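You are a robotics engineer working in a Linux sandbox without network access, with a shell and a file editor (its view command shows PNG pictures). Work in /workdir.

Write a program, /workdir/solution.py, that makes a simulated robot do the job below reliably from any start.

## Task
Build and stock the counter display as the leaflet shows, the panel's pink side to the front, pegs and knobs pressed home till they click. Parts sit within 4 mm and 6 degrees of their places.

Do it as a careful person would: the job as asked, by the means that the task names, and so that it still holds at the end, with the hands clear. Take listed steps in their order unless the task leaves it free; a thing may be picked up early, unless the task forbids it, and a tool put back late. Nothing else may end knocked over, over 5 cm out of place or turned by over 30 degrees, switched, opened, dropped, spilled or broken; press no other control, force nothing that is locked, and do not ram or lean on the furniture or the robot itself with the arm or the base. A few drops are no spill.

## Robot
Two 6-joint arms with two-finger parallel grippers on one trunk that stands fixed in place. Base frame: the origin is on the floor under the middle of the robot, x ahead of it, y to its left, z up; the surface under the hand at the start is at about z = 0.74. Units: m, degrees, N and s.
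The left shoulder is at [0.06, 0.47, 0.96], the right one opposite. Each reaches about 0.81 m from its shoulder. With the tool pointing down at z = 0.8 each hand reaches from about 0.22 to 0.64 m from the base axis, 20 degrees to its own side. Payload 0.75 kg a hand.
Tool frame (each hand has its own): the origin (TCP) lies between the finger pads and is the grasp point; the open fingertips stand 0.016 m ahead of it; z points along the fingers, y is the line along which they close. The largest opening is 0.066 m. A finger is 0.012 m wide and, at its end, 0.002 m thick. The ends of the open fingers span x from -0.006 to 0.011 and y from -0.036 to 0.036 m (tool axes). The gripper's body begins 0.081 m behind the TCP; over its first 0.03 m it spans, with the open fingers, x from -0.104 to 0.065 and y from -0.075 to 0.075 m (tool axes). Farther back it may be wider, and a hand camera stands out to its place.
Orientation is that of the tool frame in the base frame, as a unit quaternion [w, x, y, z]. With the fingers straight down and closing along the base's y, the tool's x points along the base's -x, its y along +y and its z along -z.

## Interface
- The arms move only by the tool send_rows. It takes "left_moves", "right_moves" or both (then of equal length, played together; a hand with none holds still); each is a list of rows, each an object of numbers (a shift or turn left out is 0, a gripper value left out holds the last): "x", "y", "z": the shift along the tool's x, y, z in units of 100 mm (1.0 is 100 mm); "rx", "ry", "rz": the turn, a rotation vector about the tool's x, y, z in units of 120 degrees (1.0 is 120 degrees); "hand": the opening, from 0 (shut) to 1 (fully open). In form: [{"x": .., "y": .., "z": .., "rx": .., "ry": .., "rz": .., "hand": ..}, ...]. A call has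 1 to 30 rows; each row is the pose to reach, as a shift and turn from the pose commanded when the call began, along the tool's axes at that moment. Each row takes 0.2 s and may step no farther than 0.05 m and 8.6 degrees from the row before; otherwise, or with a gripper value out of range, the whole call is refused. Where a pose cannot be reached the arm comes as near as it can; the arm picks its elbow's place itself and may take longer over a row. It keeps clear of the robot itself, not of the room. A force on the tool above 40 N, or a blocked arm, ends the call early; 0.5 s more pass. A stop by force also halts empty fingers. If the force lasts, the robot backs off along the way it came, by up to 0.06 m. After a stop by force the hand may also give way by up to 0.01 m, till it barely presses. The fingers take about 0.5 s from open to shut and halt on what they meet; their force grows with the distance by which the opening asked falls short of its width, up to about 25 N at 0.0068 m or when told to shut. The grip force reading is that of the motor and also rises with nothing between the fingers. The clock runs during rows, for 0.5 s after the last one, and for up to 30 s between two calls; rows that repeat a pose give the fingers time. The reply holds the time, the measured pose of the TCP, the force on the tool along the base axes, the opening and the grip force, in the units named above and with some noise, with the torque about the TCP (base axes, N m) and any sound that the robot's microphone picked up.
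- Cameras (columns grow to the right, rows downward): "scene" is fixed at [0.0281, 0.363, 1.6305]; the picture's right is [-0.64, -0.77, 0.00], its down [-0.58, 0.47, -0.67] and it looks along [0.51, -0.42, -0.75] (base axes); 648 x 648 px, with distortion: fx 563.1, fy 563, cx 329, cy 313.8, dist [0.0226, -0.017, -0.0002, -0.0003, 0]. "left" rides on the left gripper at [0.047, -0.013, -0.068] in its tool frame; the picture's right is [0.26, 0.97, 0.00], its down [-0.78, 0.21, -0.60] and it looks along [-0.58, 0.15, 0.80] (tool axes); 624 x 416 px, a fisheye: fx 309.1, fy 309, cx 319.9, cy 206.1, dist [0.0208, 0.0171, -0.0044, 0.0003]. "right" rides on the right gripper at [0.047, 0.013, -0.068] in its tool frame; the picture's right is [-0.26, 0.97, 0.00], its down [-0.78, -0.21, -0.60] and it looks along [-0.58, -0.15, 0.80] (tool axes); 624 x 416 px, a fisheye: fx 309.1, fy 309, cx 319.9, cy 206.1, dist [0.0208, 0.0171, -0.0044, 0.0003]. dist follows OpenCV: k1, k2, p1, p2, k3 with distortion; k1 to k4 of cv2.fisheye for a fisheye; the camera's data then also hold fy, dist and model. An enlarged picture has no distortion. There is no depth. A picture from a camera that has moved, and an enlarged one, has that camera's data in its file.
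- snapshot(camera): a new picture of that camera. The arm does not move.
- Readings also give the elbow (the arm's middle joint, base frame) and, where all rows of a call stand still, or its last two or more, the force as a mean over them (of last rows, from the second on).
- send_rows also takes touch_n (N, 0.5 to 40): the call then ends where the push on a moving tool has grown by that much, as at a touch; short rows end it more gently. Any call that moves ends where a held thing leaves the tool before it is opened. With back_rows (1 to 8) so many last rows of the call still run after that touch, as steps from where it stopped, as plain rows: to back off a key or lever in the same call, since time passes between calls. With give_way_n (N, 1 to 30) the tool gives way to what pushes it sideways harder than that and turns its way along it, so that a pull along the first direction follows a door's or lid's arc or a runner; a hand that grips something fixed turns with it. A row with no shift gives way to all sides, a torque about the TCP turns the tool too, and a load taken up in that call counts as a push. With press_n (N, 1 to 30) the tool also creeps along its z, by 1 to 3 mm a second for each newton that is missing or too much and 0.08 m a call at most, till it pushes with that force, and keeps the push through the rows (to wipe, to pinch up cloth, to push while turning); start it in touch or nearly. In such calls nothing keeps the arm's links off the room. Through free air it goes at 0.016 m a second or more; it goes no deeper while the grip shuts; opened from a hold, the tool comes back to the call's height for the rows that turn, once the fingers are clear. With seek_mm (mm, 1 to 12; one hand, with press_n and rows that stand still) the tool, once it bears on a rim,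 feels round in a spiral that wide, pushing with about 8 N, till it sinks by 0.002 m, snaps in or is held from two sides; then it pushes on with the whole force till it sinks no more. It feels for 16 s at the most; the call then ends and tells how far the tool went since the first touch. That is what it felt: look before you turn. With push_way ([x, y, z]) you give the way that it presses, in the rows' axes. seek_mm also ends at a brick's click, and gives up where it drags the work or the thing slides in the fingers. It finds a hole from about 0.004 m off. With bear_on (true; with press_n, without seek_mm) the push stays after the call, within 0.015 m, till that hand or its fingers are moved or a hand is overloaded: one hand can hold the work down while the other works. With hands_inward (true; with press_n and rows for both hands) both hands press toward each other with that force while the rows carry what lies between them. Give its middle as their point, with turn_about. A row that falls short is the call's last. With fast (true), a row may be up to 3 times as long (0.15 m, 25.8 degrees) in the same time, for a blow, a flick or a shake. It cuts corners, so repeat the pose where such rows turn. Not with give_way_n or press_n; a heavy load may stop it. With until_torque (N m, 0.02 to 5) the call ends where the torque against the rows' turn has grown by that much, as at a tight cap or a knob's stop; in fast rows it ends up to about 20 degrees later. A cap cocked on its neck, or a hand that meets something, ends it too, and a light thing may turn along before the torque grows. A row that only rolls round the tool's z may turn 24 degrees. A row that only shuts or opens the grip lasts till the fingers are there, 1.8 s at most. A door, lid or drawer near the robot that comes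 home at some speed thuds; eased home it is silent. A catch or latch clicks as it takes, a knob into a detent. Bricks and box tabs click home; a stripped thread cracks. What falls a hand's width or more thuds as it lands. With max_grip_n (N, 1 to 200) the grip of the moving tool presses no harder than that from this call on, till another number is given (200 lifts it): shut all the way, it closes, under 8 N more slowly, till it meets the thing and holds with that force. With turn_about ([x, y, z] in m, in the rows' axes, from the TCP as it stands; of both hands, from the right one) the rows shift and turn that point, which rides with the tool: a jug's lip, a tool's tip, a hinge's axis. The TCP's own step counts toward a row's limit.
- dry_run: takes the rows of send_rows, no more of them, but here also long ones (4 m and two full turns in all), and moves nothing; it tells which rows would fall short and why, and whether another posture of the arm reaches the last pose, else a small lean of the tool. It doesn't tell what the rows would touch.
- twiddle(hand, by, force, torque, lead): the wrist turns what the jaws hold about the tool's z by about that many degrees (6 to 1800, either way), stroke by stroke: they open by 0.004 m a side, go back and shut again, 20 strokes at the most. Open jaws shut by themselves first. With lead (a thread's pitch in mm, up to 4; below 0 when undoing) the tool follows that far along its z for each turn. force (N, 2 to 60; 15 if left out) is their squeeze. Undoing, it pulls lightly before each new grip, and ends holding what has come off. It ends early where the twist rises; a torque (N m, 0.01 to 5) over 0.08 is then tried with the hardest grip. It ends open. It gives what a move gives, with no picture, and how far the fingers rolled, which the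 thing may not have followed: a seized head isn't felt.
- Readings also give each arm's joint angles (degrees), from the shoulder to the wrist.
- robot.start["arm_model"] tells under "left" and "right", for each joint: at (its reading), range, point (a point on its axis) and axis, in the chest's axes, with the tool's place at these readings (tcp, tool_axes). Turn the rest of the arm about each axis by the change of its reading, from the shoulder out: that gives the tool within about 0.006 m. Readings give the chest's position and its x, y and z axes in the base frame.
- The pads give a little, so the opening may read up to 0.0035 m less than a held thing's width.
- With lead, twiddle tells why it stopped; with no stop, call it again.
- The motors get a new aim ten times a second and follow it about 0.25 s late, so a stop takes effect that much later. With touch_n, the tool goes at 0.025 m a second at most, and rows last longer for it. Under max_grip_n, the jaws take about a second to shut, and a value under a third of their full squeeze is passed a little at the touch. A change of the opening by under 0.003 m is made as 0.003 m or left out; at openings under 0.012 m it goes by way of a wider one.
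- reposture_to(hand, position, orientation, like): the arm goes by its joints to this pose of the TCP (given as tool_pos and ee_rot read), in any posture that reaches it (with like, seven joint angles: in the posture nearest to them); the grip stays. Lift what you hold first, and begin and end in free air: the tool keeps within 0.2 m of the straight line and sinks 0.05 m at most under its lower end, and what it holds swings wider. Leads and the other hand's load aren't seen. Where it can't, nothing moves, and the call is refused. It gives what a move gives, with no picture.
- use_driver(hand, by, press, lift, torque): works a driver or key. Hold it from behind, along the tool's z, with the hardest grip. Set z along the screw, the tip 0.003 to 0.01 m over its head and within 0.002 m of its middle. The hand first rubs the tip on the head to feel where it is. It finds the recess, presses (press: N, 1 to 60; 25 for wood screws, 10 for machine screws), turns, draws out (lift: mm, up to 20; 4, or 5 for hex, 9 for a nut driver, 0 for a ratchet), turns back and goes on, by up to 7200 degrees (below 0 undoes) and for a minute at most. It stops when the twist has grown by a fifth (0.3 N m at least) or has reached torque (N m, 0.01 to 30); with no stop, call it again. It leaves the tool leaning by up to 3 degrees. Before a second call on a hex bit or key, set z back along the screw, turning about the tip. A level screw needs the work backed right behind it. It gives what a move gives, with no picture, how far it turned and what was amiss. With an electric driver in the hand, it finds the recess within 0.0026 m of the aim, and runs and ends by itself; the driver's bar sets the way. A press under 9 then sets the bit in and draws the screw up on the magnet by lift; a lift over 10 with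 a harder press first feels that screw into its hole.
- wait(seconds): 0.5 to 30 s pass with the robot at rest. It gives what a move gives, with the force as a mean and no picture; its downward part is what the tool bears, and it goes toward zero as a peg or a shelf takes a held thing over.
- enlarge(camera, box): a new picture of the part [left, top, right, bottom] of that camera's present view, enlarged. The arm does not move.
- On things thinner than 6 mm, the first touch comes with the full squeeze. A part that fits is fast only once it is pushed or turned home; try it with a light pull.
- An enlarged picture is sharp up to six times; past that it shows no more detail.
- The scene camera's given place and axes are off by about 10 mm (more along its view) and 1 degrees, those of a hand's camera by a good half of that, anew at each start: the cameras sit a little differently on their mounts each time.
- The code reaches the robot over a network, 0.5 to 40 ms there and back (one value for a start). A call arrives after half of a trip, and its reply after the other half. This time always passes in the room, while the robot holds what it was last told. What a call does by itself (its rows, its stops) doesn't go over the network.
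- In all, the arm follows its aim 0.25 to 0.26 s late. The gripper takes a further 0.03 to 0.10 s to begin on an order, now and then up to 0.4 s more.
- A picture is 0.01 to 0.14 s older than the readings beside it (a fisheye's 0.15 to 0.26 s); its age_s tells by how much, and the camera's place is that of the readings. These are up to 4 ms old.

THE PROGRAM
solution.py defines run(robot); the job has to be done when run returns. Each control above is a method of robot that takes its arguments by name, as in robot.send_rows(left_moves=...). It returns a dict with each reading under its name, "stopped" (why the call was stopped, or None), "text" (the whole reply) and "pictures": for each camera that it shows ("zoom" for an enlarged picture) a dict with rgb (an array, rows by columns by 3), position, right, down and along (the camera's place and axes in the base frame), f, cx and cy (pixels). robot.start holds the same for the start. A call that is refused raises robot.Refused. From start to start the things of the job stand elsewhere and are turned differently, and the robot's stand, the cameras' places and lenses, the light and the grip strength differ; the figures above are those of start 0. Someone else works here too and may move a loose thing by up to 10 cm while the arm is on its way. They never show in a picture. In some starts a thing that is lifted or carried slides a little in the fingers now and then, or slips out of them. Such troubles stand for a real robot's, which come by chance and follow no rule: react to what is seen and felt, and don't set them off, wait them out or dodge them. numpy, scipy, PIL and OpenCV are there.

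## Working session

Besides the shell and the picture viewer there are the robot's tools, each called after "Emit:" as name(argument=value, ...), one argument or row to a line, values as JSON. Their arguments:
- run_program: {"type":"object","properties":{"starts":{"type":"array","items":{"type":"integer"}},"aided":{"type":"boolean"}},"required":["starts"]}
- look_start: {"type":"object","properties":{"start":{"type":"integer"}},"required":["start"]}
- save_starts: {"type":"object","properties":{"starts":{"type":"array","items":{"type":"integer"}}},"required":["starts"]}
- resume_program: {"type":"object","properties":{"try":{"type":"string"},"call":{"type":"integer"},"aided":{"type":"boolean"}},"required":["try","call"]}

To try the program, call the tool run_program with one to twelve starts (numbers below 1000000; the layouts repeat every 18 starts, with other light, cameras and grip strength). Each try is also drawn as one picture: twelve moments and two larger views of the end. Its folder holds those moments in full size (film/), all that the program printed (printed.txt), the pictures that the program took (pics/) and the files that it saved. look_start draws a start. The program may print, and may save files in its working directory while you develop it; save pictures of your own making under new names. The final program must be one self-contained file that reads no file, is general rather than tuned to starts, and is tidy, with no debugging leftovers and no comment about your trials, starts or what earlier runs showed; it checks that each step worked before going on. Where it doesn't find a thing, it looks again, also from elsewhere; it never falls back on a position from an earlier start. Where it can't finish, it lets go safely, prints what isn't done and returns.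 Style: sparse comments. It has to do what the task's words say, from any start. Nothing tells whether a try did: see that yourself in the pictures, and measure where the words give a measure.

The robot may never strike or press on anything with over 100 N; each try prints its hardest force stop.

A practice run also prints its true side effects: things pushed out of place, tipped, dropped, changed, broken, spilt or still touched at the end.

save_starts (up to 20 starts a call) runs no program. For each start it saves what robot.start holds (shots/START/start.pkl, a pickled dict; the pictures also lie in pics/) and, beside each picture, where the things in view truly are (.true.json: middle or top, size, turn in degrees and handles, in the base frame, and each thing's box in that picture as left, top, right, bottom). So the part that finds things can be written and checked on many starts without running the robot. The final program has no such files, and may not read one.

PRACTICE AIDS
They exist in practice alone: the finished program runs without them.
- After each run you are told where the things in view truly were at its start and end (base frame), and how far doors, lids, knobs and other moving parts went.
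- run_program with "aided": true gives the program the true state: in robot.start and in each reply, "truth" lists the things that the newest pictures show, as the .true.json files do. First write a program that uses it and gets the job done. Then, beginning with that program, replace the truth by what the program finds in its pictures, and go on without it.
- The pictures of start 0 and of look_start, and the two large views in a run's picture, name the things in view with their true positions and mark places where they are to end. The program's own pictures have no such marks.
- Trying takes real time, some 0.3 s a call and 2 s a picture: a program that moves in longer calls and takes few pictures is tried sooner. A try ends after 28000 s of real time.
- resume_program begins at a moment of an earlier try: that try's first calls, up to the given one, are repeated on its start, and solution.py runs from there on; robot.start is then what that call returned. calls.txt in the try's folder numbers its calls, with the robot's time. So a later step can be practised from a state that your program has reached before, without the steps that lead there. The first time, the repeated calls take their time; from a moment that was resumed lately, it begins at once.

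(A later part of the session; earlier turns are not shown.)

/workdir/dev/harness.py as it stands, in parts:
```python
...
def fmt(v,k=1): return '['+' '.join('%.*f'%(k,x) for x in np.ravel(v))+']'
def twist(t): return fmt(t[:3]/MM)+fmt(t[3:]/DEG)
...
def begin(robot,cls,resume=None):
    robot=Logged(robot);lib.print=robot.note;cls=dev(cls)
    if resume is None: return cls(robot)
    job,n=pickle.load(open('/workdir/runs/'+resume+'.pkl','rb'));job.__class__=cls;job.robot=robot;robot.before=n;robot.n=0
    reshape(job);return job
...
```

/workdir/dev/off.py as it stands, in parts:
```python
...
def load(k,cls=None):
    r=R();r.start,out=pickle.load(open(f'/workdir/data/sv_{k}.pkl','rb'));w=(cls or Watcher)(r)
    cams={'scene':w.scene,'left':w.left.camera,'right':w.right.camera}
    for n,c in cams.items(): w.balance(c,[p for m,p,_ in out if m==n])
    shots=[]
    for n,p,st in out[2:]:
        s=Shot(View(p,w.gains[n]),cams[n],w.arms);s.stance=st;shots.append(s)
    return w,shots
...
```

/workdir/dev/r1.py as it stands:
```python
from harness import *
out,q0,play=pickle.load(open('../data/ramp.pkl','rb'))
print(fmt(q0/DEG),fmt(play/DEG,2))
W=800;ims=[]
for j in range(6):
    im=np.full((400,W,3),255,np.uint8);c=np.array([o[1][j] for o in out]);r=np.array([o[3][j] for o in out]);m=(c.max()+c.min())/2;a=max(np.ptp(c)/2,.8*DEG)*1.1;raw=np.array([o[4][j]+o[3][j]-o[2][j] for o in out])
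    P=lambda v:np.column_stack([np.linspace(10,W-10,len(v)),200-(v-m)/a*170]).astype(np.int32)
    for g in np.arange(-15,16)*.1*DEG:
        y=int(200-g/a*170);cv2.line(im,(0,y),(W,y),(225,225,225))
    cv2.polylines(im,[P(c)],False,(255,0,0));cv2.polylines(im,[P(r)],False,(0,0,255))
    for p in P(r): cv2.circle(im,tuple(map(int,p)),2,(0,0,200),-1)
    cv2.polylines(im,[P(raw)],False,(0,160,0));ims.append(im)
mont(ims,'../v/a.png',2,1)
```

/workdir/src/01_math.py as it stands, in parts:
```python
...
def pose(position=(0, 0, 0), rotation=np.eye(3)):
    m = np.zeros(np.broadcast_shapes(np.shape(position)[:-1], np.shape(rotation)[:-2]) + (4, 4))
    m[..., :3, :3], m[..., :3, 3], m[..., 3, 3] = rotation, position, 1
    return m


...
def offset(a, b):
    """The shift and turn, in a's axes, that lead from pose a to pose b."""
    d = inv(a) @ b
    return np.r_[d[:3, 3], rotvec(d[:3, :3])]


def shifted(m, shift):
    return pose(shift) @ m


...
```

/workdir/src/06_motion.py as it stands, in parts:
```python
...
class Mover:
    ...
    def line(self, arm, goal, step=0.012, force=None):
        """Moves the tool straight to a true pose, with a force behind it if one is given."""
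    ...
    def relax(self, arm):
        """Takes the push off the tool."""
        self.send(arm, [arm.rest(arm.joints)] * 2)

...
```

```bash
cd /workdir; cat runs/023_start3/log.txt | cut -c1-220 | tail -70; cat runs/023_start3/printed.txt | tail -40 | cut -c1-300
```

```text
#172 snapshot {'camera': 'left'} 
   see 0172_014_l post 0.99 166 [0.2 0.2 0.0][0.1 0.1 0.0]
#173 send_rows {'left_moves': 7} [0.5543, 0.2848, 0.8141] F[-11.5, 2.0, 4.4] w0.0382 g0.0
#174 send_rows {'left_moves': 1} [0.5546, 0.2845, 0.8137] F[-2.8, 1.74, 4.3] w0.0231 g32.5
#175 send_rows {'left_moves': 10} [0.5546, 0.2844, 0.8636] F[-0.8, -1.2, -8.2] w0.0231 g33.5
#176 send_rows {'left_moves': 30} [0.5348, 0.3176, 1.043] F[2.8, -0.2, 4.9] w0.0231 g32.7
#177 send_rows {'left_moves': 13} [0.388, 0.1289, 0.8631] F[1.8, -5.5, -2.3] w0.0231 g33.2
#178 send_rows {'right_moves': 30} [0.4284, 0.0694, 0.8541] F[-19.5, -19.9, 0.7] w0.026 g0.0
#179 send_rows {'right_moves': 3} [0.4259, 0.0718, 0.8534] F[1.3, -0.9, -2.6] w0.026 g0.1
#180 snapshot {'camera': 'right'} 
   see 0180_015_r base 0.03 8 [0.0 0.7 -0.7][0.1 -0.0 -0.0]
   see 0180_015_r post 0.83 221 [-3.0 -3.0 -1.1][1.0 -1.0 -0.2]
#181 snapshot {'camera': 'left'} 
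   see 0181_016_l base out of sight
   see 0181_016_l post 0.93 139 [1.8 1.0 -0.6][-0.5 0.7 -0.1]
   miss [0.8 -0.8 0.0] gap 20.0 sd [1.02 0.90 0.77] tilt [0.7 -0.3 -0.2]
#182 enlarge {'camera': 'right', 'box': [249, 66, 371, 188]} 
   see 0182_017_r base 0.01 0 [0.1 0.0 -0.0][-0.0 -0.0 0.0]
   see 0182_017_r post 0.67 84 [0.1 -0.3 -0.5][-0.1 -0.3 0.3]
#183 enlarge {'camera': 'left', 'box': [266, 0, 472, 205]} 
   see 0183_018_l base out of sight
   see 0183_018_l post 0.95 74 [0.0 -0.1 0.2][-0.1 0.1 0.0]
   miss [0.4 -1.2 0.0] gap 20.0 sd [0.94 0.83 0.74] tilt [0.6 -0.4 0.0]
#184 send_rows {'left_moves': 6} [0.3887, 0.1303, 0.849] F[-4.9, 7.5, 4.4] w0.0229 g33.2
#185 send_rows {'left_moves': 2} [0.3877, 0.1309, 0.8472] F[1.3, -2.9, 4.5] w0.0229 g33.6
#186 send_rows {'left_moves': 2} [0.3879, 0.1307, 0.8475] F[-2.2, 3.5, -5.7] w0.0229 g33.4
#187 send_rows {'left_moves': 2} [0.3885, 0.1296, 0.8486] F[-0.8, -2.2, -8.1] w0.0229 g33.3
   lined up True [-0.2 -0.2 0.0] gap 4.0
#188 enlarge {'camera': 'right', 'box': [260, 65, 364, 169]} 
   see 0188_019_r base 0.01 0 [0.0 0.0 -0.0][-0.0 -0.0 0.0]
   see 0188_019_r post 0.71 104 [-0.7 -0.6 0.6][0.0 0.0 0.2]
#189 enlarge {'camera': 'left', 'box': [267, 0, 453, 185]} 
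   see 0189_020_l base out of sight
   see 0189_020_l post 0.96 70 [0.0 -0.1 0.1][-0.0 0.1 -0.0]
   miss [-0.2 0.8 -0.0] gap 5.3 sd [0.94 0.82 0.74] tilt [-0.0 0.5 -0.1]
#190 send_rows {'left_moves': 2} [0.3891, 0.1279, 0.8496] F[-4.9, 7.4, 2.9] w0.0229 g33.1
#191 send_rows {'left_moves': 2} [0.3889, 0.1282, 0.8478] F[0.3, -2.8, 2.7] w0.0229 g33.2
#192 send_rows {'left_moves': 2} [0.3885, 0.1298, 0.8472] F[3.7, -9.9, -6.1] w0.0229 g32.7
#193 send_rows {'left_moves': 2} [0.3898, 0.1293, 0.848] F[-4.2, 6.7, 4.3] w0.0229 g32.8
#194 send_rows {'left_moves': 2} [0.3883, 0.1305, 0.8456] F[4.3, -10.6, -7.4] w0.0229 g33.2
#195 send_rows {'left_moves': 2} [0.3883, 0.1308, 0.8464] F[-1.0, 1.1, -8.8] w0.0229 g33.0
#196 send_rows {'left_moves': 2} [0.3893, 0.1298, 0.8478] F[-0.8, 0.2, -9.0] w0.0229 g33.0
   lined up True [0.2 0.1 0.0] gap 3.5
#197 send_rows {'left_moves': 9} [0.3883, 0.1306, 0.8347] F[-4.2, 10.3, 4.1] w0.0229 g33.4
   advanced [-1.5 1.5 -0.0] gap -9.6 [-4.2 10.3  4.1]
#198 enlarge {'camera': 'right', 'box': [264, 55, 368, 159]} 
   see 0198_021_r base 0.01 0 [0.0 -0.2 0.0][-0.0 -0.0 0.0]
   see 0198_021_r post 0.81 94 [-0.4 -0.2 0.0][0.0 0.1 0.2]
#199 enlarge {'camera': 'left', 'box': [253, 0, 446, 193]} 
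   see 0199_022_l base 0.16 3 [-0.2 0.0 0.0][0.0 0.0 0.0]
   see 0199_022_l post 0.90 69 [0.0 -0.0 0.1][-0.0 0.0 -0.0]
   miss [-1.3 2.3 -0.0] gap -8.7 sd [0.95 0.83 0.74] tilt [-0.7 0.8 -0.0]
#200 send_rows {'left_moves': 9} [0.3866, 0.1324, 0.8198] F[-3.4, 6.6, 4.1] w0.0229 g32.7
   advanced [-4.0 4.4 -0.0] gap -24.5 [-3.4  6.6  4.1]
#201 send_rows {'left_moves': 11} [0.3883, 0.1312, 0.8094] F[-3.8, 10.0, 20.2] w0.0231 g33.2
   advanced [-2.0 3.4 -0.0] gap -34.9 [-3.8 10.  20.2]
#202 enlarge {'camera': 'right', 'box': [269, 39, 373, 143]} 
   see 0202_023_r base 0.01 0 [0.1 -0.0 -0.0][-0.0 -0.0 -0.0]
   see 0202_023_r post 0.37 28 [0.1 -0.3 -0.0][-0.1 -0.0 -0.0]
#203 enlarge {'camera': 'left', 'box': [232, 0, 440, 208]} 
   see 0203_024_l base 0.02 0 [-0.1 0.0 0.0][0.0 0.0 0.0]
   see 0203_024_l post 0.33 15 [-0.1 0.0 -0.0][-0.0 0.1 -0.0]
   miss [-1.5 3.7 -0.0] gap -33.7 sd [0.99 0.86 0.76] tilt [-1.1 1.7 -0.7]
#204 send_rows {'left_moves': 2} [0.3883, 0.1314, 0.8098] F[0.2, 2.2, -2.6] w0.0229 g32.9
#205 send_rows {'left_moves': 1} [0.3882, 0.1315, 0.8097] F[0.28, 3.04, -2.28] w0.0379 g0.0
#206 send_rows {'left_moves': 8} [0.3504, 0.1288, 0.8338] F[5.4, -10.4, -8.8] w0.0379 g0.0
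#207 snapshot {'camera': 'right'} 
   see 0207_025_r base 0.04 9 [0.1 0.3 -0.2][0.1 -0.0 0.0]
   see 0207_025_r post 0.10 29 [-0.1 0.2 0.0][0.4 0.2 0.1]
CHECKPOINT post-1 207
[2.5 1.7 -9.0][-0.3 -0.8 -0.0]
CHECKPOINT post1 166
[2.8 2.1 -8.5][-1.1 1.9 -0.7]
CHECKPOINT post-1 207
```

```bash
cd /workdir; ls runs | head -30; ls runs/001_start0 runs/001_start0/pics 2>/dev/null | head -60; cat tab.py | head -30; cat mont.py
```

```text
002_start1
003_start3
004_start0
005_start0
006_start0
006_start1
007_start0
008_start17
008_start3
009_start17
010_start0
011_start3
012_start3
013_start3
014_start0
015_start0
016_start0
017_start0
017_start1
017_start11
017_start14
017_start16
017_start4
017_start6
017_start9
018_start11
018_start14
018_start6
019_start11
019_start14
import json,pickle,collections
rows=collections.defaultdict(list)
for s in range(18):
    seen={}
    for c in ['scene','left','right']:
        for t in json.load(open(f'shots/{s}/pics/000_{c}.true.json'))['things']:
            seen[(t['name'],tuple(t['centre']))]=t
    for t in seen.values(): rows[t['name']].append((s,t))
    d=pickle.load(open(f'shots/{s}/start.pkl','rb'))
    p=d['pictures']
    print(s,p['scene']['position'],p['scene']['along'],p['scene']['f'],p['scene']['rgb'].shape,p['left']['f'],p['left']['rgb'].shape,p['right']['f'],d['left_tool_pos'],d['right_tool_pos'],d['chest position'],d['arm_model']['left']['point'][1],d['arm_model']['right']['point'][1])
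for n,l in rows.items():
    print(n)
    for s,t in l: print('  ',s,t['centre'],t['size'],t['yaw'],t['tilt'],{k:v for k,v in t.items() if k not in('name','centre','size','yaw','tilt','foot_top_z','box')})
import sys,cv2,numpy as np
def mont(files,out,cols,scale=1.0,labels=None):
    ims=[cv2.imread(f) if isinstance(f,str) else f for f in files]
    ims=[cv2.resize(i,None,fx=scale,fy=scale,interpolation=cv2.INTER_AREA if scale<1 else cv2.INTER_CUBIC) for i in ims]
    h=max(i.shape[0] for i in ims);w=max(i.shape[1] for i in ims)
    rows=(len(ims)+cols-1)//cols
    o=np.zeros((rows*h,cols*w,3),np.uint8)
    for k,i in enumerate(ims):
        y,x=(k//cols)*h,(k%cols)*w
        o[y:y+i.shape[0],x:x+i.shape[1]]=i
        t=labels[k] if labels else (files[k][-22:] if isinstance(files[k],str) else str(k))
        cv2.putText(o,t,(x+3,y+14),0,0.45,(0,255,255),1)
    cv2.imwrite(out,o)
if __name__=='__main__':
    mont(sys.argv[4:],sys.argv[1],int(sys.argv[2]),float(sys.argv[3]))
```

```bash
cd /workdir; ls runs/002_start1 runs/002_start1/pics | head -50; ls runs/003_start3/pics | head -40; ls pics; find runs -name '*zoom*.png' | head -20
```

```text
runs/002_start1:
pics

runs/002_start1/pics:
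000_left.json
000_left.png
000_right.json
000_right.png
000_scene.json
000_scene.png
000_left.json
000_left.png
000_right.json
000_right.png
000_scene.json
000_scene.png
001_zoom.json
001_zoom.png
002_zoom.json
002_zoom.png
003_zoom.json
003_zoom.png
004_zoom.json
004_zoom.png
005_zoom.json
005_zoom.png
006_zoom.json
006_zoom.png
007_zoom.json
007_zoom.png
008_zoom.json
008_zoom.png
009_zoom.json
009_zoom.png
runs/022_start3/pics/190_zoom.png
runs/022_start3/pics/182_zoom.png
runs/022_start3/pics/193_zoom.png
runs/022_start3/pics/186_zoom.png
runs/022_start3/pics/165_zoom.png
runs/022_start3/pics/173_zoom.png
runs/022_start3/pics/168_zoom.png
runs/022_start3/pics/178_zoom.png
runs/020_start9/pics/106_zoom.png
runs/020_start9/pics/104_zoom.png
runs/020_start9/pics/090_zoom.png
runs/020_start9/pics/062_zoom.png
runs/020_start9/pics/037_zoom.png
runs/020_start9/pics/060_zoom.png
runs/020_start9/pics/035_zoom.png
runs/020_start9/pics/078_zoom.png
runs/020_start9/pics/076_zoom.png
runs/017_start0/pics/007_zoom.png
runs/008_start17/pics/004_zoom.png
runs/008_start17/pics/008_zoom.png
```

```bash
cd /workdir; python3 mont.py v/a.png 3 0.7 runs/003_start3/pics/00[1-9]_zoom.png
```

```text
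(no output)
```

View /workdir/v/a.png

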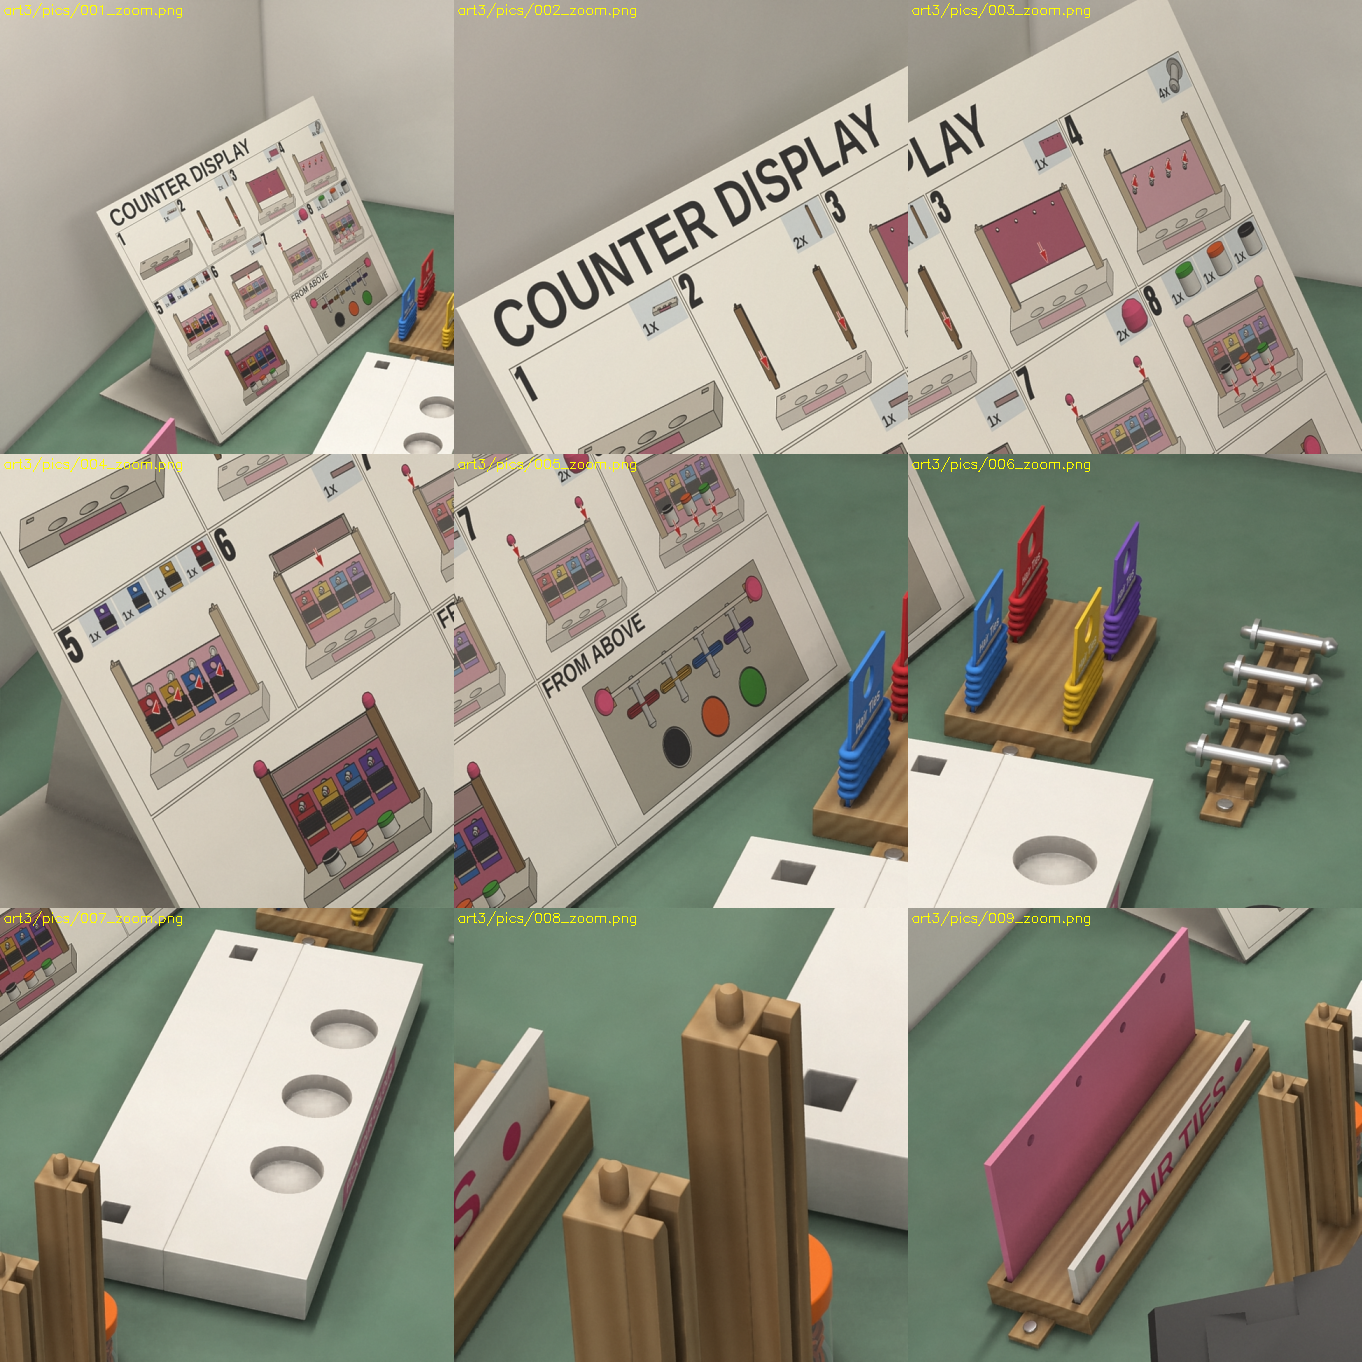

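```bash
cd /workdir; cat > solution.py <<'EOF'
import sys; sys.path.insert(0,'/workdir/dev')
from harness import *
def run(robot):
    job=begin(robot,Builder,'021_start3/hover');arm=job.left;out=[]
    job.line(arm,shifted(arm.tool.pose,.03*Z));job.relax(arm)
    for name,row,n in (('z-',{'z':-.005},10),('z+',{'z':.005},10),('y',{'y':.005},10),('ytiny',{'y':.00001},6),('rxtiny',{'rx':.00001},6),('rx',{'rx':.001},10),('ry',{'ry':.001},10),('y-',{'y':-.005},10)):
        for k in range(n):
            r=job.robot.send_rows(left_moves=[row,row])
            out.append((name,r['left_joint angles'],r['left_tool_pos'],r['left_ee_rot']))
    pickle.dump(out,open('/workdir/data/ramp2.pkl','wb'))
EOF
python3 tab.py | grep -A19 -E '^(pink peg panel|header sign)' | cut -c1-120 | awk '{print $1,$2,$3,$4,$8,$9}' | sort -k2 | uniq -f1 -c | head
```

```text
     17 0 [0.695, 0.2, 0.769] -90.0 0
      1 16 [0.695, 0.25, 0.769] -90.0 0
     17 0 [0.746, 0.2, 0.81] -90.0 92
      1 16 [0.746, 0.25, 0.81] -90.0 92
      1 red hair tie card  
      1 pink peg panel   
      1 header sign    
```

Emit:
resume_program(
  try="021_start3",
  call=136,
)

```text
start 3: the program ran to its end; ended at 308 s after 74 calls; force stops 0; side effects: show post is still touched; picture: runs/026_start3/film.png
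truly, at the start (base frame, m): display base middle [0.566, -0.106, 0.757], turned -87.0 degrees; grooved post middle [0.555, 0.28, 0.854], turned -180.0 degrees; grooved post middle [0.555, 0.21, 0.854], turned -180.0 degrees; pink peg panel middle [0.746, 0.2, 0.81], turned -90.0 degrees; header sign middle [0.695, 0.2, 0.769], turned -90.0 degrees; red hair tie card middle [0.625, -0.442, 0.784], turned -90.0 degrees; yellow hair tie card middle [0.565, -0.358, 0.784], turned -90.0 degrees; blue hair tie card middle [0.625, -0.358, 0.784], turned -90.0 degrees; purple hair tie card middle [0.565, -0.442, 0.784], turned -90.0 degrees; black elastics tub middle [0.41, -0.153, 0.761], turned 78.0 degrees; orange elastics tub middle [0.589, 0.129, 0.761], turned -105.0 degrees; green elastics tub middle [0.328, -0.154, 0.761], turned -139.0 degrees; pink post knob middle [0.46, 0.248, 0.76], turned -90.0 degrees; pink post knob middle [0.361, 0.002, 0.752], turned 44.0 degrees; display peg middle [0.466, -0.331, 0.761], turned -90.0 degrees; display peg middle [0.466, -0.377, 0.761], turned -90.0 degrees
truly, at the end (base frame, m): display base middle [0.361, -0.009, 0.757], turned -87.0 degrees; grooved post middle [0.555, 0.28, 0.854], turned -180.0 degrees; grooved post middle [0.417, -0.146, 0.929], turned 94.0 degrees; pink peg panel middle [0.746, 0.2, 0.81], turned -90.0 degrees; header sign middle [0.695, 0.2, 0.769], turned -90.0 degrees; red hair tie card middle [0.625, -0.442, 0.784], turned -90.0 degrees; yellow hair tie card middle [0.565, -0.358, 0.784], turned -90.0 degrees; blue hair tie card middle [0.625, -0.358, 0.784], turned -90.0 degrees; purple hair tie card middle [0.565, -0.442, 0.784], turned -90.0 degrees; black elastics tub middle [0.34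, -0.32, 0.761], turned 18.0 degrees; orange elastics tub middle [0.379, 0.241, 0.761], turned -105.0 degrees; green elastics tub middle [0.261, -0.301, 0.761], turned -169.0 degrees; pink post knob middle [0.46, 0.248, 0.76], turned -90.0 degrees; pink post knob middle [0.28, 0.238, 0.752], turned -16.0 degrees; display peg middle [0.466, -0.331, 0.761], turned -90.0 degrees; display peg middle [0.466, -0.377, 0.761], turned -90.0 degrees
```

```bash
cd /workdir/dev; cat > r2.py <<'EOF'
from harness import *
out=pickle.load(open('../data/ramp2.pkl','rb'))
P=[pose(o[2],Rotation.from_quat(np.roll(o[3],-1)).as_matrix()) for o in out]
for i,o in enumerate(out):
    print('%-7s'%o[0],fmt(np.delete(o[1],2)),twist(offset(P[0],P[i])))
EOF
python3 r2.py
```

```text
z-      [51.8 48.5 58.5 61.5 32.8 102.4] [0.0 0.0 0.0][0.0 0.0 0.0]
z-      [51.8 48.5 58.5 61.6 32.8 102.3] [0.1 -0.0 -0.0][0.1 0.1 0.0]
z-      [51.8 48.5 58.5 61.6 32.8 102.2] [-0.1 -0.0 -0.2][0.0 0.0 0.0]
z-      [51.8 48.5 59.0 61.9 32.8 101.8] [-3.1 1.0 0.2][-0.3 -0.1 -0.0]
z-      [51.8 48.5 59.0 61.9 32.8 101.8] [-3.1 1.0 0.1][-0.2 -0.3 -0.0]
z-      [51.8 48.5 59.1 61.9 32.8 101.8] [-3.7 0.9 0.2][-0.3 -0.2 -0.2]
z-      [51.8 48.4 59.1 61.9 32.8 101.8] [-3.8 0.9 0.0][-0.3 -0.2 -0.2]
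z-      [51.7 48.4 59.2 62.0 32.8 101.7] [-4.2 0.4 -0.3][-0.1 -0.2 -0.1]
z-      [51.7 48.4 59.6 62.2 32.8 101.5] [-7.4 1.4 0.3][-0.3 -0.5 -0.3]
z-      [51.7 48.4 59.7 62.2 32.8 101.5] [-7.3 1.4 0.2][-0.4 -0.6 -0.3]
z+      [51.7 48.4 59.7 62.2 32.8 101.5] [-7.3 1.3 0.0][-0.4 -0.6 -0.3]
z+      [51.7 48.3 59.7 62.2 32.8 101.5] [-7.2 1.3 -0.2][-0.3 -0.5 -0.3]
z+      [51.7 48.3 59.7 62.2 32.8 101.5] [-6.7 1.2 -0.2][-0.3 -0.4 -0.3]
z+      [51.7 48.3 59.7 62.2 32.8 101.5] [-6.5 1.1 -0.3][-0.2 -0.4 -0.2]
z+      [51.7 48.3 59.5 61.9 32.8 101.8] [-5.2 0.5 -0.9][-0.2 -0.5 -0.2]
z+      [51.7 48.3 59.5 61.9 32.8 101.8] [-4.7 0.4 -1.0][-0.3 -0.4 -0.1]
z+      [51.7 48.3 59.4 61.9 32.8 101.8] [-4.3 0.3 -1.1][-0.2 -0.3 -0.1]
z+      [51.7 48.2 59.3 61.8 32.8 101.8] [-3.6 0.2 -1.2][-0.1 -0.2 -0.1]
z+      [51.7 48.2 59.2 61.8 32.8 101.9] [-2.5 -0.2 -1.5][-0.1 -0.2 -0.1]
z+      [51.7 48.2 59.1 61.8 32.8 101.9] [-2.0 -0.2 -1.5][-0.0 -0.1 -0.1]
y       [51.7 48.2 59.1 61.8 32.8 101.9] [-1.7 -0.2 -1.6][-0.0 -0.1 -0.1]
y       [51.7 48.2 59.0 61.8 32.8 101.9] [-1.3 -0.2 -1.5][0.0 -0.1 0.0]
y       [51.7 48.2 59.0 61.8 32.8 101.9] [-1.0 0.1 -1.4][0.0 0.0 0.0]
y       [51.8 48.2 59.0 61.8 32.7 102.0] [-0.7 0.4 -1.3][0.0 0.0 0.0]
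y       [51.8 48.2 59.0 61.8 32.7 102.0] [-0.7 0.4 -1.3][0.0 0.0 0.0]
y       [51.8 48.2 59.0 61.8 32.7 102.0] [-0.4 0.9 -0.8][0.0 0.0 0.0]
y       [51.9 48.2 59.0 61.8 32.7 102.0] [-0.2 1.3 -0.7][0.0 0.0 0.0]
y       [51.9 48.2 59.1 61.9 32.6 102.0] [-0.8 1.3 -0.5][0.0 0.0 0.0]
y       [52.0 48.2 59.3 62.1 32.4 101.8] [-1.4 2.3 -0.3][0.0 0.0 0.0]
y       [52.0 48.2 59.3 62.1 32.4 101.8] [-1.6 2.4 -0.2][-0.1 -0.0 -0.1]
ytiny   [52.0 48.2 59.4 62.1 32.4 101.8] [-1.6 2.5 -0.2][-0.1 -0.0 -0.2]
ytiny   [52.0 48.2 59.4 62.1 32.4 101.8] [-1.7 2.6 -0.2][-0.1 -0.0 -0.2]
ytiny   [52.0 48.2 59.4 62.1 32.4 101.8] [-1.8 2.7 -0.1][-0.1 -0.0 -0.2]
ytiny   [52.0 48.1 59.5 62.1 32.3 101.8] [-1.8 2.8 -0.1][-0.0 -0.1 -0.1]
ytiny   [52.0 48.1 59.5 62.1 32.3 101.8] [-1.7 2.7 -0.0][-0.0 -0.1 -0.1]
ytiny   [52.0 48.1 59.5 62.1 32.3 101.8] [-1.7 2.8 -0.0][-0.0 -0.1 -0.1]
rxtiny  [52.0 48.1 59.5 62.1 32.3 101.8] [-1.7 2.8 -0.0][-0.0 -0.1 -0.1]
rxtiny  [52.0 48.1 59.5 62.1 32.3 101.8] [-1.7 2.9 -0.0][-0.0 -0.1 -0.1]
rxtiny  [52.0 48.1 59.6 62.1 32.3 101.8] [-1.6 2.9 -0.1][-0.0 -0.1 -0.1]
rxtiny  [52.0 48.1 59.6 62.1 32.3 101.8] [-1.6 3.0 -0.1][-0.0 -0.1 -0.1]
rxtiny  [52.0 48.1 59.6 62.1 32.3 101.8] [-1.6 3.0 -0.1][-0.0 -0.1 -0.1]
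rxtiny  [52.0 48.1 59.6 62.1 32.3 101.8] [-1.6 3.1 -0.2][-0.0 -0.1 -0.1]
rx      [52.1 48.0 59.6 62.1 32.3 101.8] [-1.5 3.1 -0.2][-0.0 -0.1 -0.1]
rx      [52.1 48.1 60.1 62.8 31.6 101.3] [-3.8 3.3 0.8][0.2 -0.0 -0.4]
rx      [52.1 48.0 60.2 62.9 31.6 101.3] [-3.9 3.5 0.7][0.2 -0.0 -0.4]
rx      [52.1 48.0 60.2 62.8 31.6 101.3] [-3.9 3.5 0.7][0.3 -0.1 -0.4]
rx      [52.3 48.0 60.2 62.5 31.0 101.4] [-3.9 3.6 1.7][0.9 -0.2 -0.2]
rx      [52.3 48.0 60.3 62.5 31.0 101.4] [-4.0 3.6 1.6][0.8 -0.1 -0.2]
rx      [52.3 48.0 60.3 62.5 31.0 101.4] [-4.0 3.8 1.7][0.8 -0.1 -0.2]
rx      [52.4 48.0 60.3 62.5 30.9 101.4] [-4.1 3.8 1.6][0.8 -0.1 -0.2]
rx      [52.4 47.9 60.4 62.5 30.9 101.4] [-4.1 3.9 1.6][0.8 -0.1 -0.2]
rx      [52.4 47.9 60.7 62.5 30.3 101.4] [-5.9 3.1 2.1][1.2 -0.3 -0.3]
ry      [52.4 47.9 60.8 62.5 30.3 101.4] [-6.0 3.2 2.1][1.2 -0.3 -0.3]
ry      [52.4 47.9 60.8 63.4 30.3 100.5] [-4.4 3.8 2.1][1.1 0.2 -0.3]
ry      [52.4 47.9 60.8 63.5 30.3 100.5] [-4.4 3.8 2.1][1.1 0.2 -0.3]
ry      [52.4 47.8 60.9 63.5 30.3 100.5] [-4.4 3.9 2.0][1.1 0.2 -0.3]
ry      [52.4 47.8 60.9 63.5 30.3 100.5] [-4.4 3.9 2.0][1.1 0.1 -0.3]
ry      [52.4 47.8 60.9 63.5 30.3 100.5] [-4.5 4.0 1.9][1.1 0.1 -0.3]
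ry      [52.4 47.8 61.2 64.9 30.3 99.0] [-3.7 4.9 2.1][1.0 0.6 -0.2]
ry      [52.4 47.8 61.2 64.9 30.3 99.0] [-3.7 5.0 2.0][1.0 0.6 -0.2]
ry      [52.4 47.8 61.2 64.9 30.2 99.0] [-3.8 5.0 1.9][1.0 0.6 -0.2]
ry      [52.4 47.7 61.2 64.9 30.2 99.0] [-3.7 5.0 1.8][1.0 0.6 -0.2]
y-      [52.4 47.7 61.3 64.9 30.2 99.0] [-3.7 4.9 1.8][1.0 0.6 -0.2]
y-      [52.4 47.7 61.3 64.9 30.2 99.0] [-3.6 4.9 1.7][1.0 0.7 -0.3]
y-      [52.4 47.7 61.3 65.0 30.2 99.0] [-3.6 4.7 1.6][1.0 0.7 -0.3]
y-      [52.4 47.7 61.3 64.8 30.2 99.1] [-3.7 4.4 1.5][1.0 0.6 -0.2]
y-      [52.4 47.7 61.2 64.7 30.2 99.1] [-3.4 3.8 1.2][1.1 0.5 -0.1]
y-      [52.4 47.7 61.2 64.7 30.2 99.1] [-3.1 3.7 1.0][1.1 0.6 -0.1]
y-      [52.3 47.7 61.1 64.7 30.3 99.2] [-2.8 2.5 0.3][1.2 0.6 -0.2]
y-      [52.3 47.6 61.1 64.7 30.3 99.2] [-2.4 2.3 0.2][1.3 0.7 -0.1]
y-      [52.2 47.6 60.9 64.6 30.4 99.2] [-2.1 1.8 -0.2][1.2 0.8 -0.1]
y-      [52.2 47.6 60.9 64.6 30.4 99.2] [-1.7 1.6 -0.3][1.2 0.8 -0.1]
```

```bash
cd /workdir/dev; python3 r1.py; cat > r3.py <<'EOF'
from harness import *
out,q0,play=pickle.load(open('../data/ramp.pkl','rb'))
for o in out[30:66]: print(o[0],fmt((o[1]-out[0][1])/DEG,2),fmt((o[2]-out[0][2])/DEG,2),fmt((o[4]-out[0][4])/DEG,1))
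EOF
python3 r3.py
```

```text
[51.8 48.5 58.5 61.5 32.8 102.4] [0.13 1.30 0.40 0.15 0.20 0.18]
0 [-0.10 0.00 -0.25 -0.25 -0.25 0.00] [-0.21 -0.16 -0.57 -0.31 -0.11 0.17] [-0.2 -0.1 -0.6 -0.3 -0.1 0.1]
0 [-0.05 0.00 -0.13 -0.13 -0.12 0.00] [-0.19 -0.14 -0.20 0.64 -0.19 -0.62] [-0.1 -0.1 -0.3 0.6 -0.1 -0.5]
1 [0.00 0.00 0.00 0.00 0.00 0.00] [-0.16 -0.15 -0.14 0.70 -0.02 -0.48] [-0.1 -0.1 -0.2 0.8 0.0 -0.6]
1 [0.05 0.00 0.12 0.12 0.12 0.00] [-0.06 -0.14 0.09 0.92 -0.02 -0.57] [0.0 -0.1 0.0 0.9 0.0 -0.5]
1 [0.10 0.00 0.25 0.25 0.25 0.00] [-0.05 -0.19 0.18 0.47 0.20 -0.07] [0.0 -0.1 0.1 0.6 0.2 -0.2]
1 [0.15 0.00 0.37 0.37 0.38 0.00] [0.01 -0.19 0.26 0.50 0.56 0.37] [0.0 -0.1 0.1 0.5 0.7 0.4]
1 [0.20 0.00 0.50 0.50 0.50 0.00] [0.11 -0.22 0.30 0.46 0.64 0.44] [0.1 -0.1 0.2 0.5 0.7 0.4]
1 [0.25 0.00 0.62 0.62 0.62 0.00] [0.12 -0.22 0.69 1.06 0.55 -0.12] [0.1 -0.1 0.5 1.0 0.7 -0.1]
1 [0.30 0.00 0.75 0.75 0.75 0.00] [0.12 -0.16 0.55 1.13 0.85 -0.34] [0.2 -0.1 0.5 1.2 0.8 -0.4]
1 [0.35 0.00 0.87 0.87 0.88 0.00] [0.18 -0.14 0.88 1.40 0.80 -0.50] [0.2 -0.1 0.8 1.4 0.8 -0.5]
1 [0.30 0.00 0.75 0.75 0.75 0.00] [0.18 -0.16 0.94 1.67 0.80 -0.66] [0.2 -0.1 0.9 1.6 0.9 -0.6]
1 [0.25 0.00 0.62 0.62 0.62 0.00] [0.19 -0.19 0.95 1.59 0.79 -0.78] [0.2 -0.1 0.8 1.5 0.9 -0.7]
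1 [0.20 0.00 0.50 0.50 0.50 0.00] [0.21 -0.19 0.90 1.12 0.61 -0.30] [0.2 -0.1 0.8 1.2 0.7 -0.4]
1 [0.15 0.00 0.37 0.37 0.38 0.00] [0.19 -0.17 0.70 0.65 0.63 0.35] [0.2 -0.2 0.6 0.7 0.7 0.4]
1 [0.10 0.00 0.25 0.25 0.25 0.00] [0.18 -0.19 0.52 1.50 0.55 -1.08] [0.2 -0.2 0.4 1.4 0.6 -1.0]
1 [0.05 0.00 0.12 0.12 0.12 0.00] [0.18 -0.22 0.31 0.36 0.36 0.12] [0.2 -0.2 0.1 0.2 0.5 0.3]
1 [0.00 0.00 0.00 0.00 0.00 0.00] [0.15 -0.20 0.23 0.23 0.28 0.11] [0.2 -0.2 0.1 0.2 0.3 0.2]
1 [-0.05 0.00 -0.13 -0.13 -0.12 0.00] [0.08 -0.20 0.15 0.45 0.08 -0.63] [0.1 -0.2 0.1 0.5 0.1 -0.7]
1 [-0.10 0.00 -0.25 -0.25 -0.25 0.00] [-0.00 -0.19 0.10 0.09 0.07 0.06] [0.0 -0.2 0.1 0.1 0.1 0.0]
1 [-0.15 0.00 -0.38 -0.38 -0.37 0.00] [-0.03 -0.24 -0.08 -0.06 -0.14 0.03] [0.0 -0.2 -0.2 -0.1 -0.1 0.1]
1 [-0.20 0.00 -0.50 -0.50 -0.50 0.00] [-0.11 -0.24 -0.21 -0.32 -0.19 0.36] [-0.1 -0.2 -0.3 -0.3 -0.1 0.4]
1 [-0.25 0.00 -0.62 -0.62 -0.62 0.00] [-0.12 -0.26 -0.25 -0.27 -0.49 0.04] [-0.1 -0.2 -0.4 -0.3 -0.4 0.1]
1 [-0.30 0.00 -0.75 -0.75 -0.75 0.00] [-0.13 -0.26 -0.37 -0.64 -0.49 0.42] [-0.1 -0.2 -0.5 -0.6 -0.4 0.4]
1 [-0.35 0.00 -0.88 -0.88 -0.87 0.00] [-0.17 -0.25 -0.45 -0.22 -0.56 -0.29] [-0.2 -0.2 -0.5 -0.1 -0.5 -0.4]
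1 [-0.40 0.00 -1.00 -1.00 -1.00 0.00] [-0.25 -0.24 -0.80 -0.94 -0.61 0.42] [-0.2 -0.2 -0.9 -1.0 -0.6 0.5]
1 [-0.45 0.00 -1.13 -1.13 -1.12 0.00] [-0.33 -0.28 -0.96 -0.85 -0.69 0.26] [-0.3 -0.2 -1.0 -0.7 -0.6 0.1]
1 [-0.40 0.00 -1.00 -1.00 -1.00 0.00] [-0.38 -0.29 -0.93 -1.22 -0.77 0.66] [-0.3 -0.2 -1.1 -1.2 -0.8 0.7]
1 [-0.35 0.00 -0.88 -0.88 -0.87 0.00] [-0.38 -0.25 -1.03 -0.72 -0.71 0.34] [-0.3 -0.2 -1.1 -0.6 -0.7 0.3]
1 [-0.30 0.00 -0.75 -0.75 -0.75 0.00] [-0.36 -0.25 -0.91 -0.06 -0.81 -0.43] [-0.3 -0.2 -1.1 -0.2 -0.7 -0.2]
1 [-0.25 0.00 -0.62 -0.62 -0.62 0.00] [-0.36 -0.28 -0.75 -0.29 -0.53 -0.06] [-0.3 -0.2 -0.9 -0.2 -0.5 -0.1]
1 [-0.20 0.00 -0.50 -0.50 -0.50 0.00] [-0.33 -0.30 -0.61 -0.67 -0.50 0.33] [-0.3 -0.2 -0.8 -0.7 -0.4 0.4]
1 [-0.15 0.00 -0.38 -0.38 -0.37 0.00] [-0.28 -0.29 -0.53 0.04 -0.43 -0.04] [-0.3 -0.2 -0.7 0.0 -0.3 0.0]
1 [-0.10 0.00 -0.25 -0.25 -0.25 0.00] [-0.21 -0.33 -0.36 -0.48 0.01 0.74] [-0.2 -0.2 -0.5 -0.4 0.1 0.7]
1 [-0.05 0.00 -0.13 -0.13 -0.12 0.00] [-0.14 -0.19 -0.41 -0.03 0.11 0.31] [-0.1 -0.2 -0.4 0.0 0.1 0.3]
2 [-0.05 0.00 -0.13 -0.13 -0.12 0.00] [-0.11 -0.23 -0.35 -0.11 0.01 0.26] [-0.1 -0.2 -0.4 -0.1 0.1 0.3]
2 [-0.05 0.00 -0.13 -0.13 -0.12 0.00] [-0.10 -0.23 -0.31 -0.07 -0.01 0.22] [-0.1 -0.2 -0.4 -0.1 0.1 0.3]
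```

View /workdir/v/a.png

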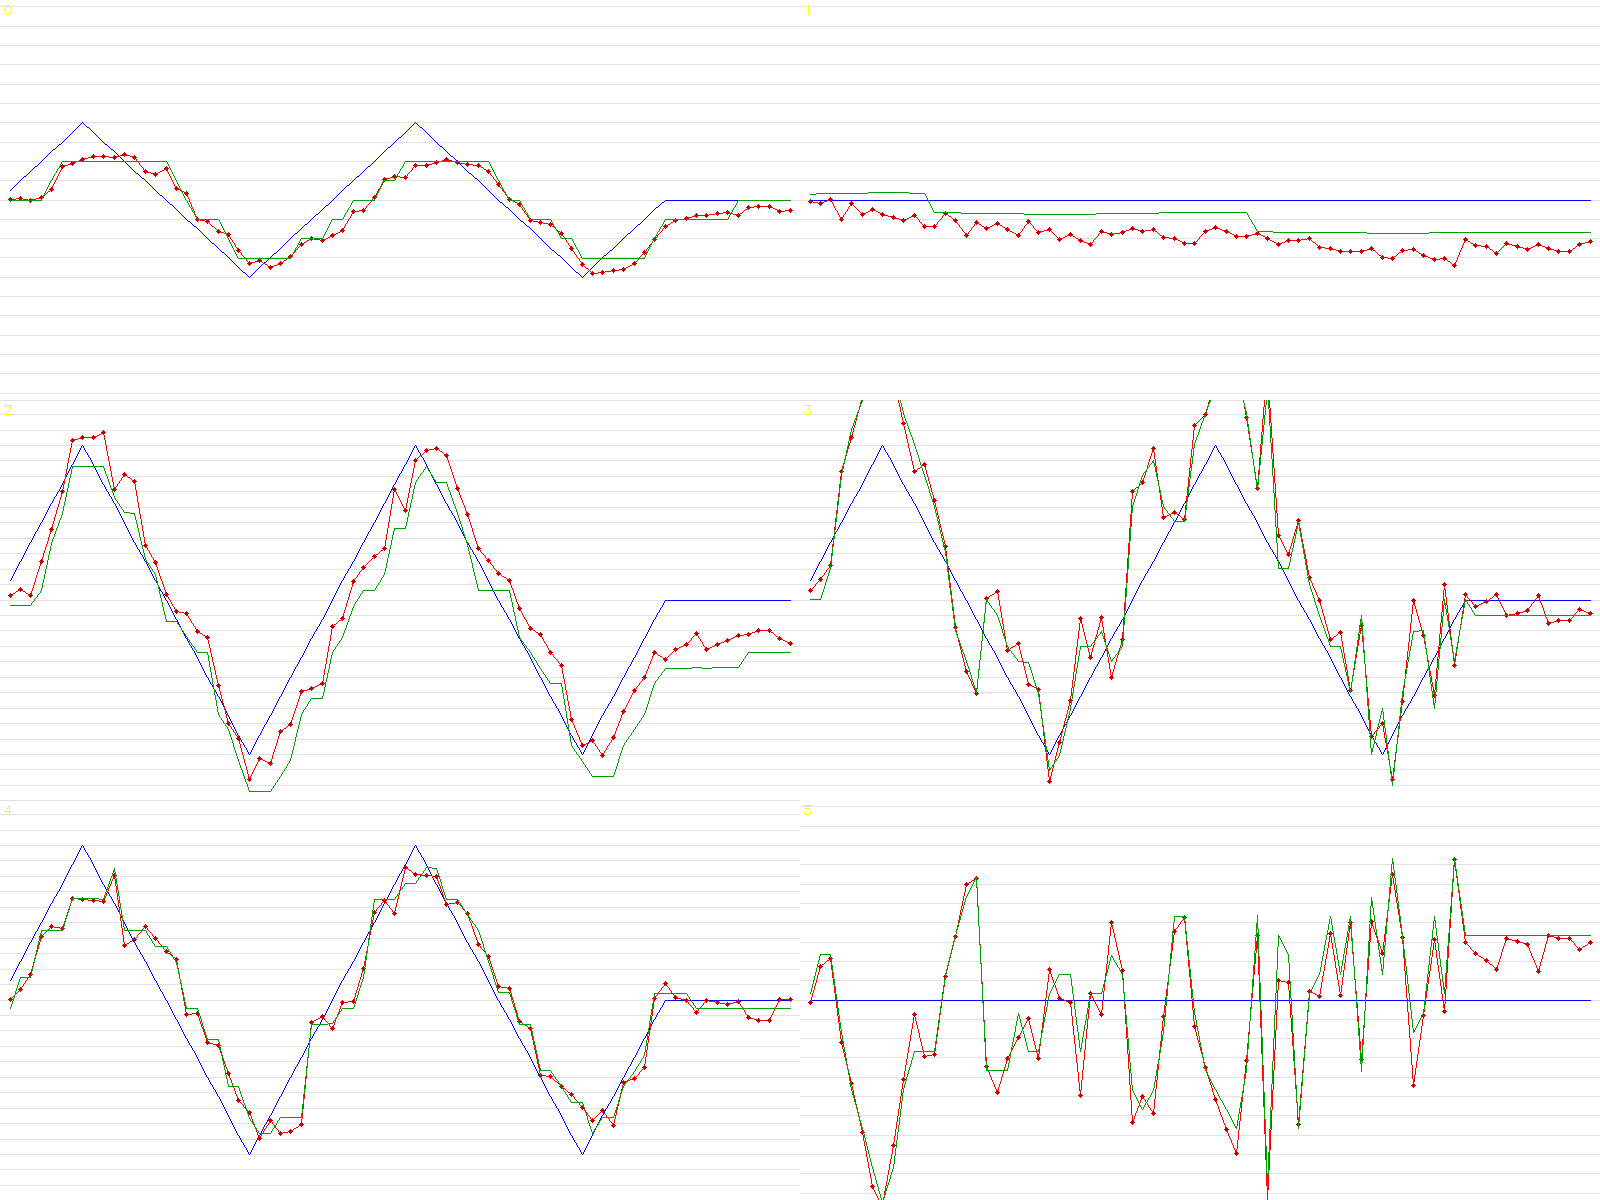

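```bash
cd /workdir; cut -c1-100 runs/026_start3/log.txt | awk '{print $1,$5,$6,$7,$8,$9,$10}' | sed -n '3,75p'
```

```text
#139 [0.4161, -0.1364, 0.928] F[5.1, -6.8, -1.9]
#140 [0.4161, -0.1364, 0.9281] F[8.0, -12.0, -2.5]
#141 [0.4161, -0.1362, 0.928] F[8.0, -11.5, -2.1]
#142 [0.4151, -0.1351, 0.9252] F[10.2, -13.2, -2.2]
#143 [0.4151, -0.135, 0.9252] F[10.2, -13.8, -3.1]
#144 [0.4152, -0.1348, 0.9247] F[11.3, -13.9, -3.2]
#145 [0.4152, -0.1346, 0.9247] F[11.3, -12.8, -4.3]
#146 [0.4157, -0.1341, 0.9245] F[10.8, -14.9, -3.3]
#147 [0.4147, -0.1331, 0.9214] F[12.4, -17.0, -4.4]
#148 [0.4147, -0.133, 0.9215] F[12.4, -15.6, -4.1]
#149 [0.4148, -0.1329, 0.9216] F[9.1, -12.1, -4.8]
#150 [0.4148, -0.1328, 0.9218] F[0.9, -1.4, -3.6]
#151 [0.4149, -0.133, 0.9222] F[1.8, -2.4, -4.3]
#152 [0.415, -0.133, 0.9225] F[1.9, -2.4, -3.6]
#153 [0.4155, -0.1331, 0.9239] F[-6.5, 6.9, -4.0]
#154 [0.4156, -0.1332, 0.9244] F[-5.9, 7.8, -2.5]
#155 [0.4157, -0.1333, 0.9248] F[-4.7, 6.3, -3.5]
#156 [0.4158, -0.1336, 0.9255] F[-7.3, 8.8, -2.4]
#157 [0.4162, -0.1339, 0.9266] F[-7.5, 8.5, -2.7]
#158 [0.4162, -0.1341, 0.927] F[-5.9, 7.5, -1.0]
#159 [0.4162, -0.1342, 0.9273] F[-6.7, 9.4, -2.7]
#160 [0.4162, -0.1344, 0.9276] F[-6.0, 8.3, -1.1]
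#161 [0.4159, -0.1347, 0.9278] F[-3.4, 7.2, -1.5]
#162 [0.4156, -0.135, 0.928] F[3.8, -4.1, -2.0]
#163 [0.4156, -0.135, 0.928] F[4.0, -3.7, -1.0]
#164 [0.4151, -0.1356, 0.928] F[3.4, -2.1, -2.0]
#165 [0.4148, -0.1358, 0.9281] F[4.3, -3.6, -1.7]
#166 [0.4148, -0.1357, 0.9275] F[10.2, -11.7, -2.0]
#167 [0.4138, -0.1356, 0.9268] F[11.5, -11.6, -1.3]
#168 [0.4137, -0.1356, 0.9266] F[10.2, -11.0, -1.5]
#169 [0.4136, -0.1356, 0.9266] F[9.83, -10.62, -1.62]
#170 [0.4135, -0.1356, 0.9265] F[9.02, -9.4, -1.73]
#171 [0.4134, -0.1356, 0.9264] F[8.3, -8.94, -1.84]
#172 [0.4133, -0.1356, 0.9264] F[7.8, -8.68, -1.59]
#173 [0.4134, -0.1357, 0.9264] F[7.43, -7.59, -1.76]
#174 [0.4133, -0.1357, 0.9264] F[6.74, -7.49, -1.82]
#175 [0.4133, -0.1357, 0.9264] F[6.24, -6.82, -1.58]
#176 [0.4132, -0.1357, 0.9264] F[6.12, -6.46, -1.73]
#177 [0.4132, -0.1357, 0.9265] F[5.47, -5.61, -1.42]
#178 [0.4131, -0.1357, 0.9265] F[5.64, -5.57, -1.64]
#179 [0.4131, -0.1357, 0.9266] F[4.97, -5.18, -1.62]
#180 [0.413, -0.1357, 0.9266] F[5.05, -5.07, -1.71]
#181 [0.413, -0.1357, 0.9267] F[5.2, -5.3, -1.7]
#182 [0.4129, -0.1354, 0.9242] F[11.4, -12.7, -2.2]
#183 [0.4127, -0.1353, 0.9241] F[11.4, -11.6, -3.2]
#184 [0.4127, -0.1353, 0.9241] F[3.3, -2.5, -3.1]
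#185 [0.4127, -0.1362, 0.9236] F[11.5, -12.8, -3.9]
#186 [0.4126, -0.1361, 0.9236] F[10.8, -11.8, -3.0]
#187 [0.4125, -0.1361, 0.9235] F[9.8, -11.8, -3.4]
#188 [0.4124, -0.136, 0.9235] F[8.8, -11.1, -3.1]
#189 [0.4123, -0.136, 0.9235] F[8.5, -8.9, -3.6]
#190 [0.4132, -0.1355, 0.9217] F[12.6, -13.3, -4.9]
#191 [0.4131, -0.1354, 0.9216] F[11.2, -12.3, -4.6]
#192 [0.4125, -0.1363, 0.923] F[10.3, -10.2, -2.7]
#193 [0.4125, -0.1363, 0.923] F[11.1, -11.6, -2.9]
#194 [0.4124, -0.1362, 0.923] F[9.7, -10.8, -3.0]
#195 [0.4124, -0.1362, 0.923] F[9.5, -9.3, -3.4]
#196 [0.4123, -0.1361, 0.923] F[7.9, -10.1, -2.4]
#197 [0.4114, -0.1367, 0.9236] F[11.3, -12.2, -2.6]
#198 [0.4113, -0.1366, 0.9236] F[8.7, -10.2, -2.6]
#199 [0.4113, -0.1365, 0.9236] F[9.2, -9.5, -2.8]
#200 [0.4113, -0.1365, 0.9237] F[6.1, -8.9, -2.1]
#201 [0.4114, -0.1364, 0.9237] F[7.7, -7.9, -2.8]
#202 [0.4114, -0.1364, 0.9238] F[5.3, -6.7, -2.9]
#203 [0.4115, -0.1363, 0.9239] F[5.3, -6.4, -2.7]
#204 [0.4118, -0.1362, 0.9239] F[-6.5, 6.2, -2.7]
#205 [0.4124, -0.136, 0.9243] F[-6.0, 5.8, -2.8]
#206 [0.4125, -0.136, 0.9247] F[-5.4, 4.7, -2.7]
#207 [0.4136, -0.1354, 0.9253] F[-7.7, 8.4, -2.5]
#208 [0.4138, -0.1355, 0.9257] F[-7.1, 6.5, -2.3]
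#209 [0.4143, -0.1353, 0.9262] F[-8.2, 9.3, -2.6]
#210 [0.4145, -0.1354, 0.9266] F[-7.2, 7.5, -2.4]
```

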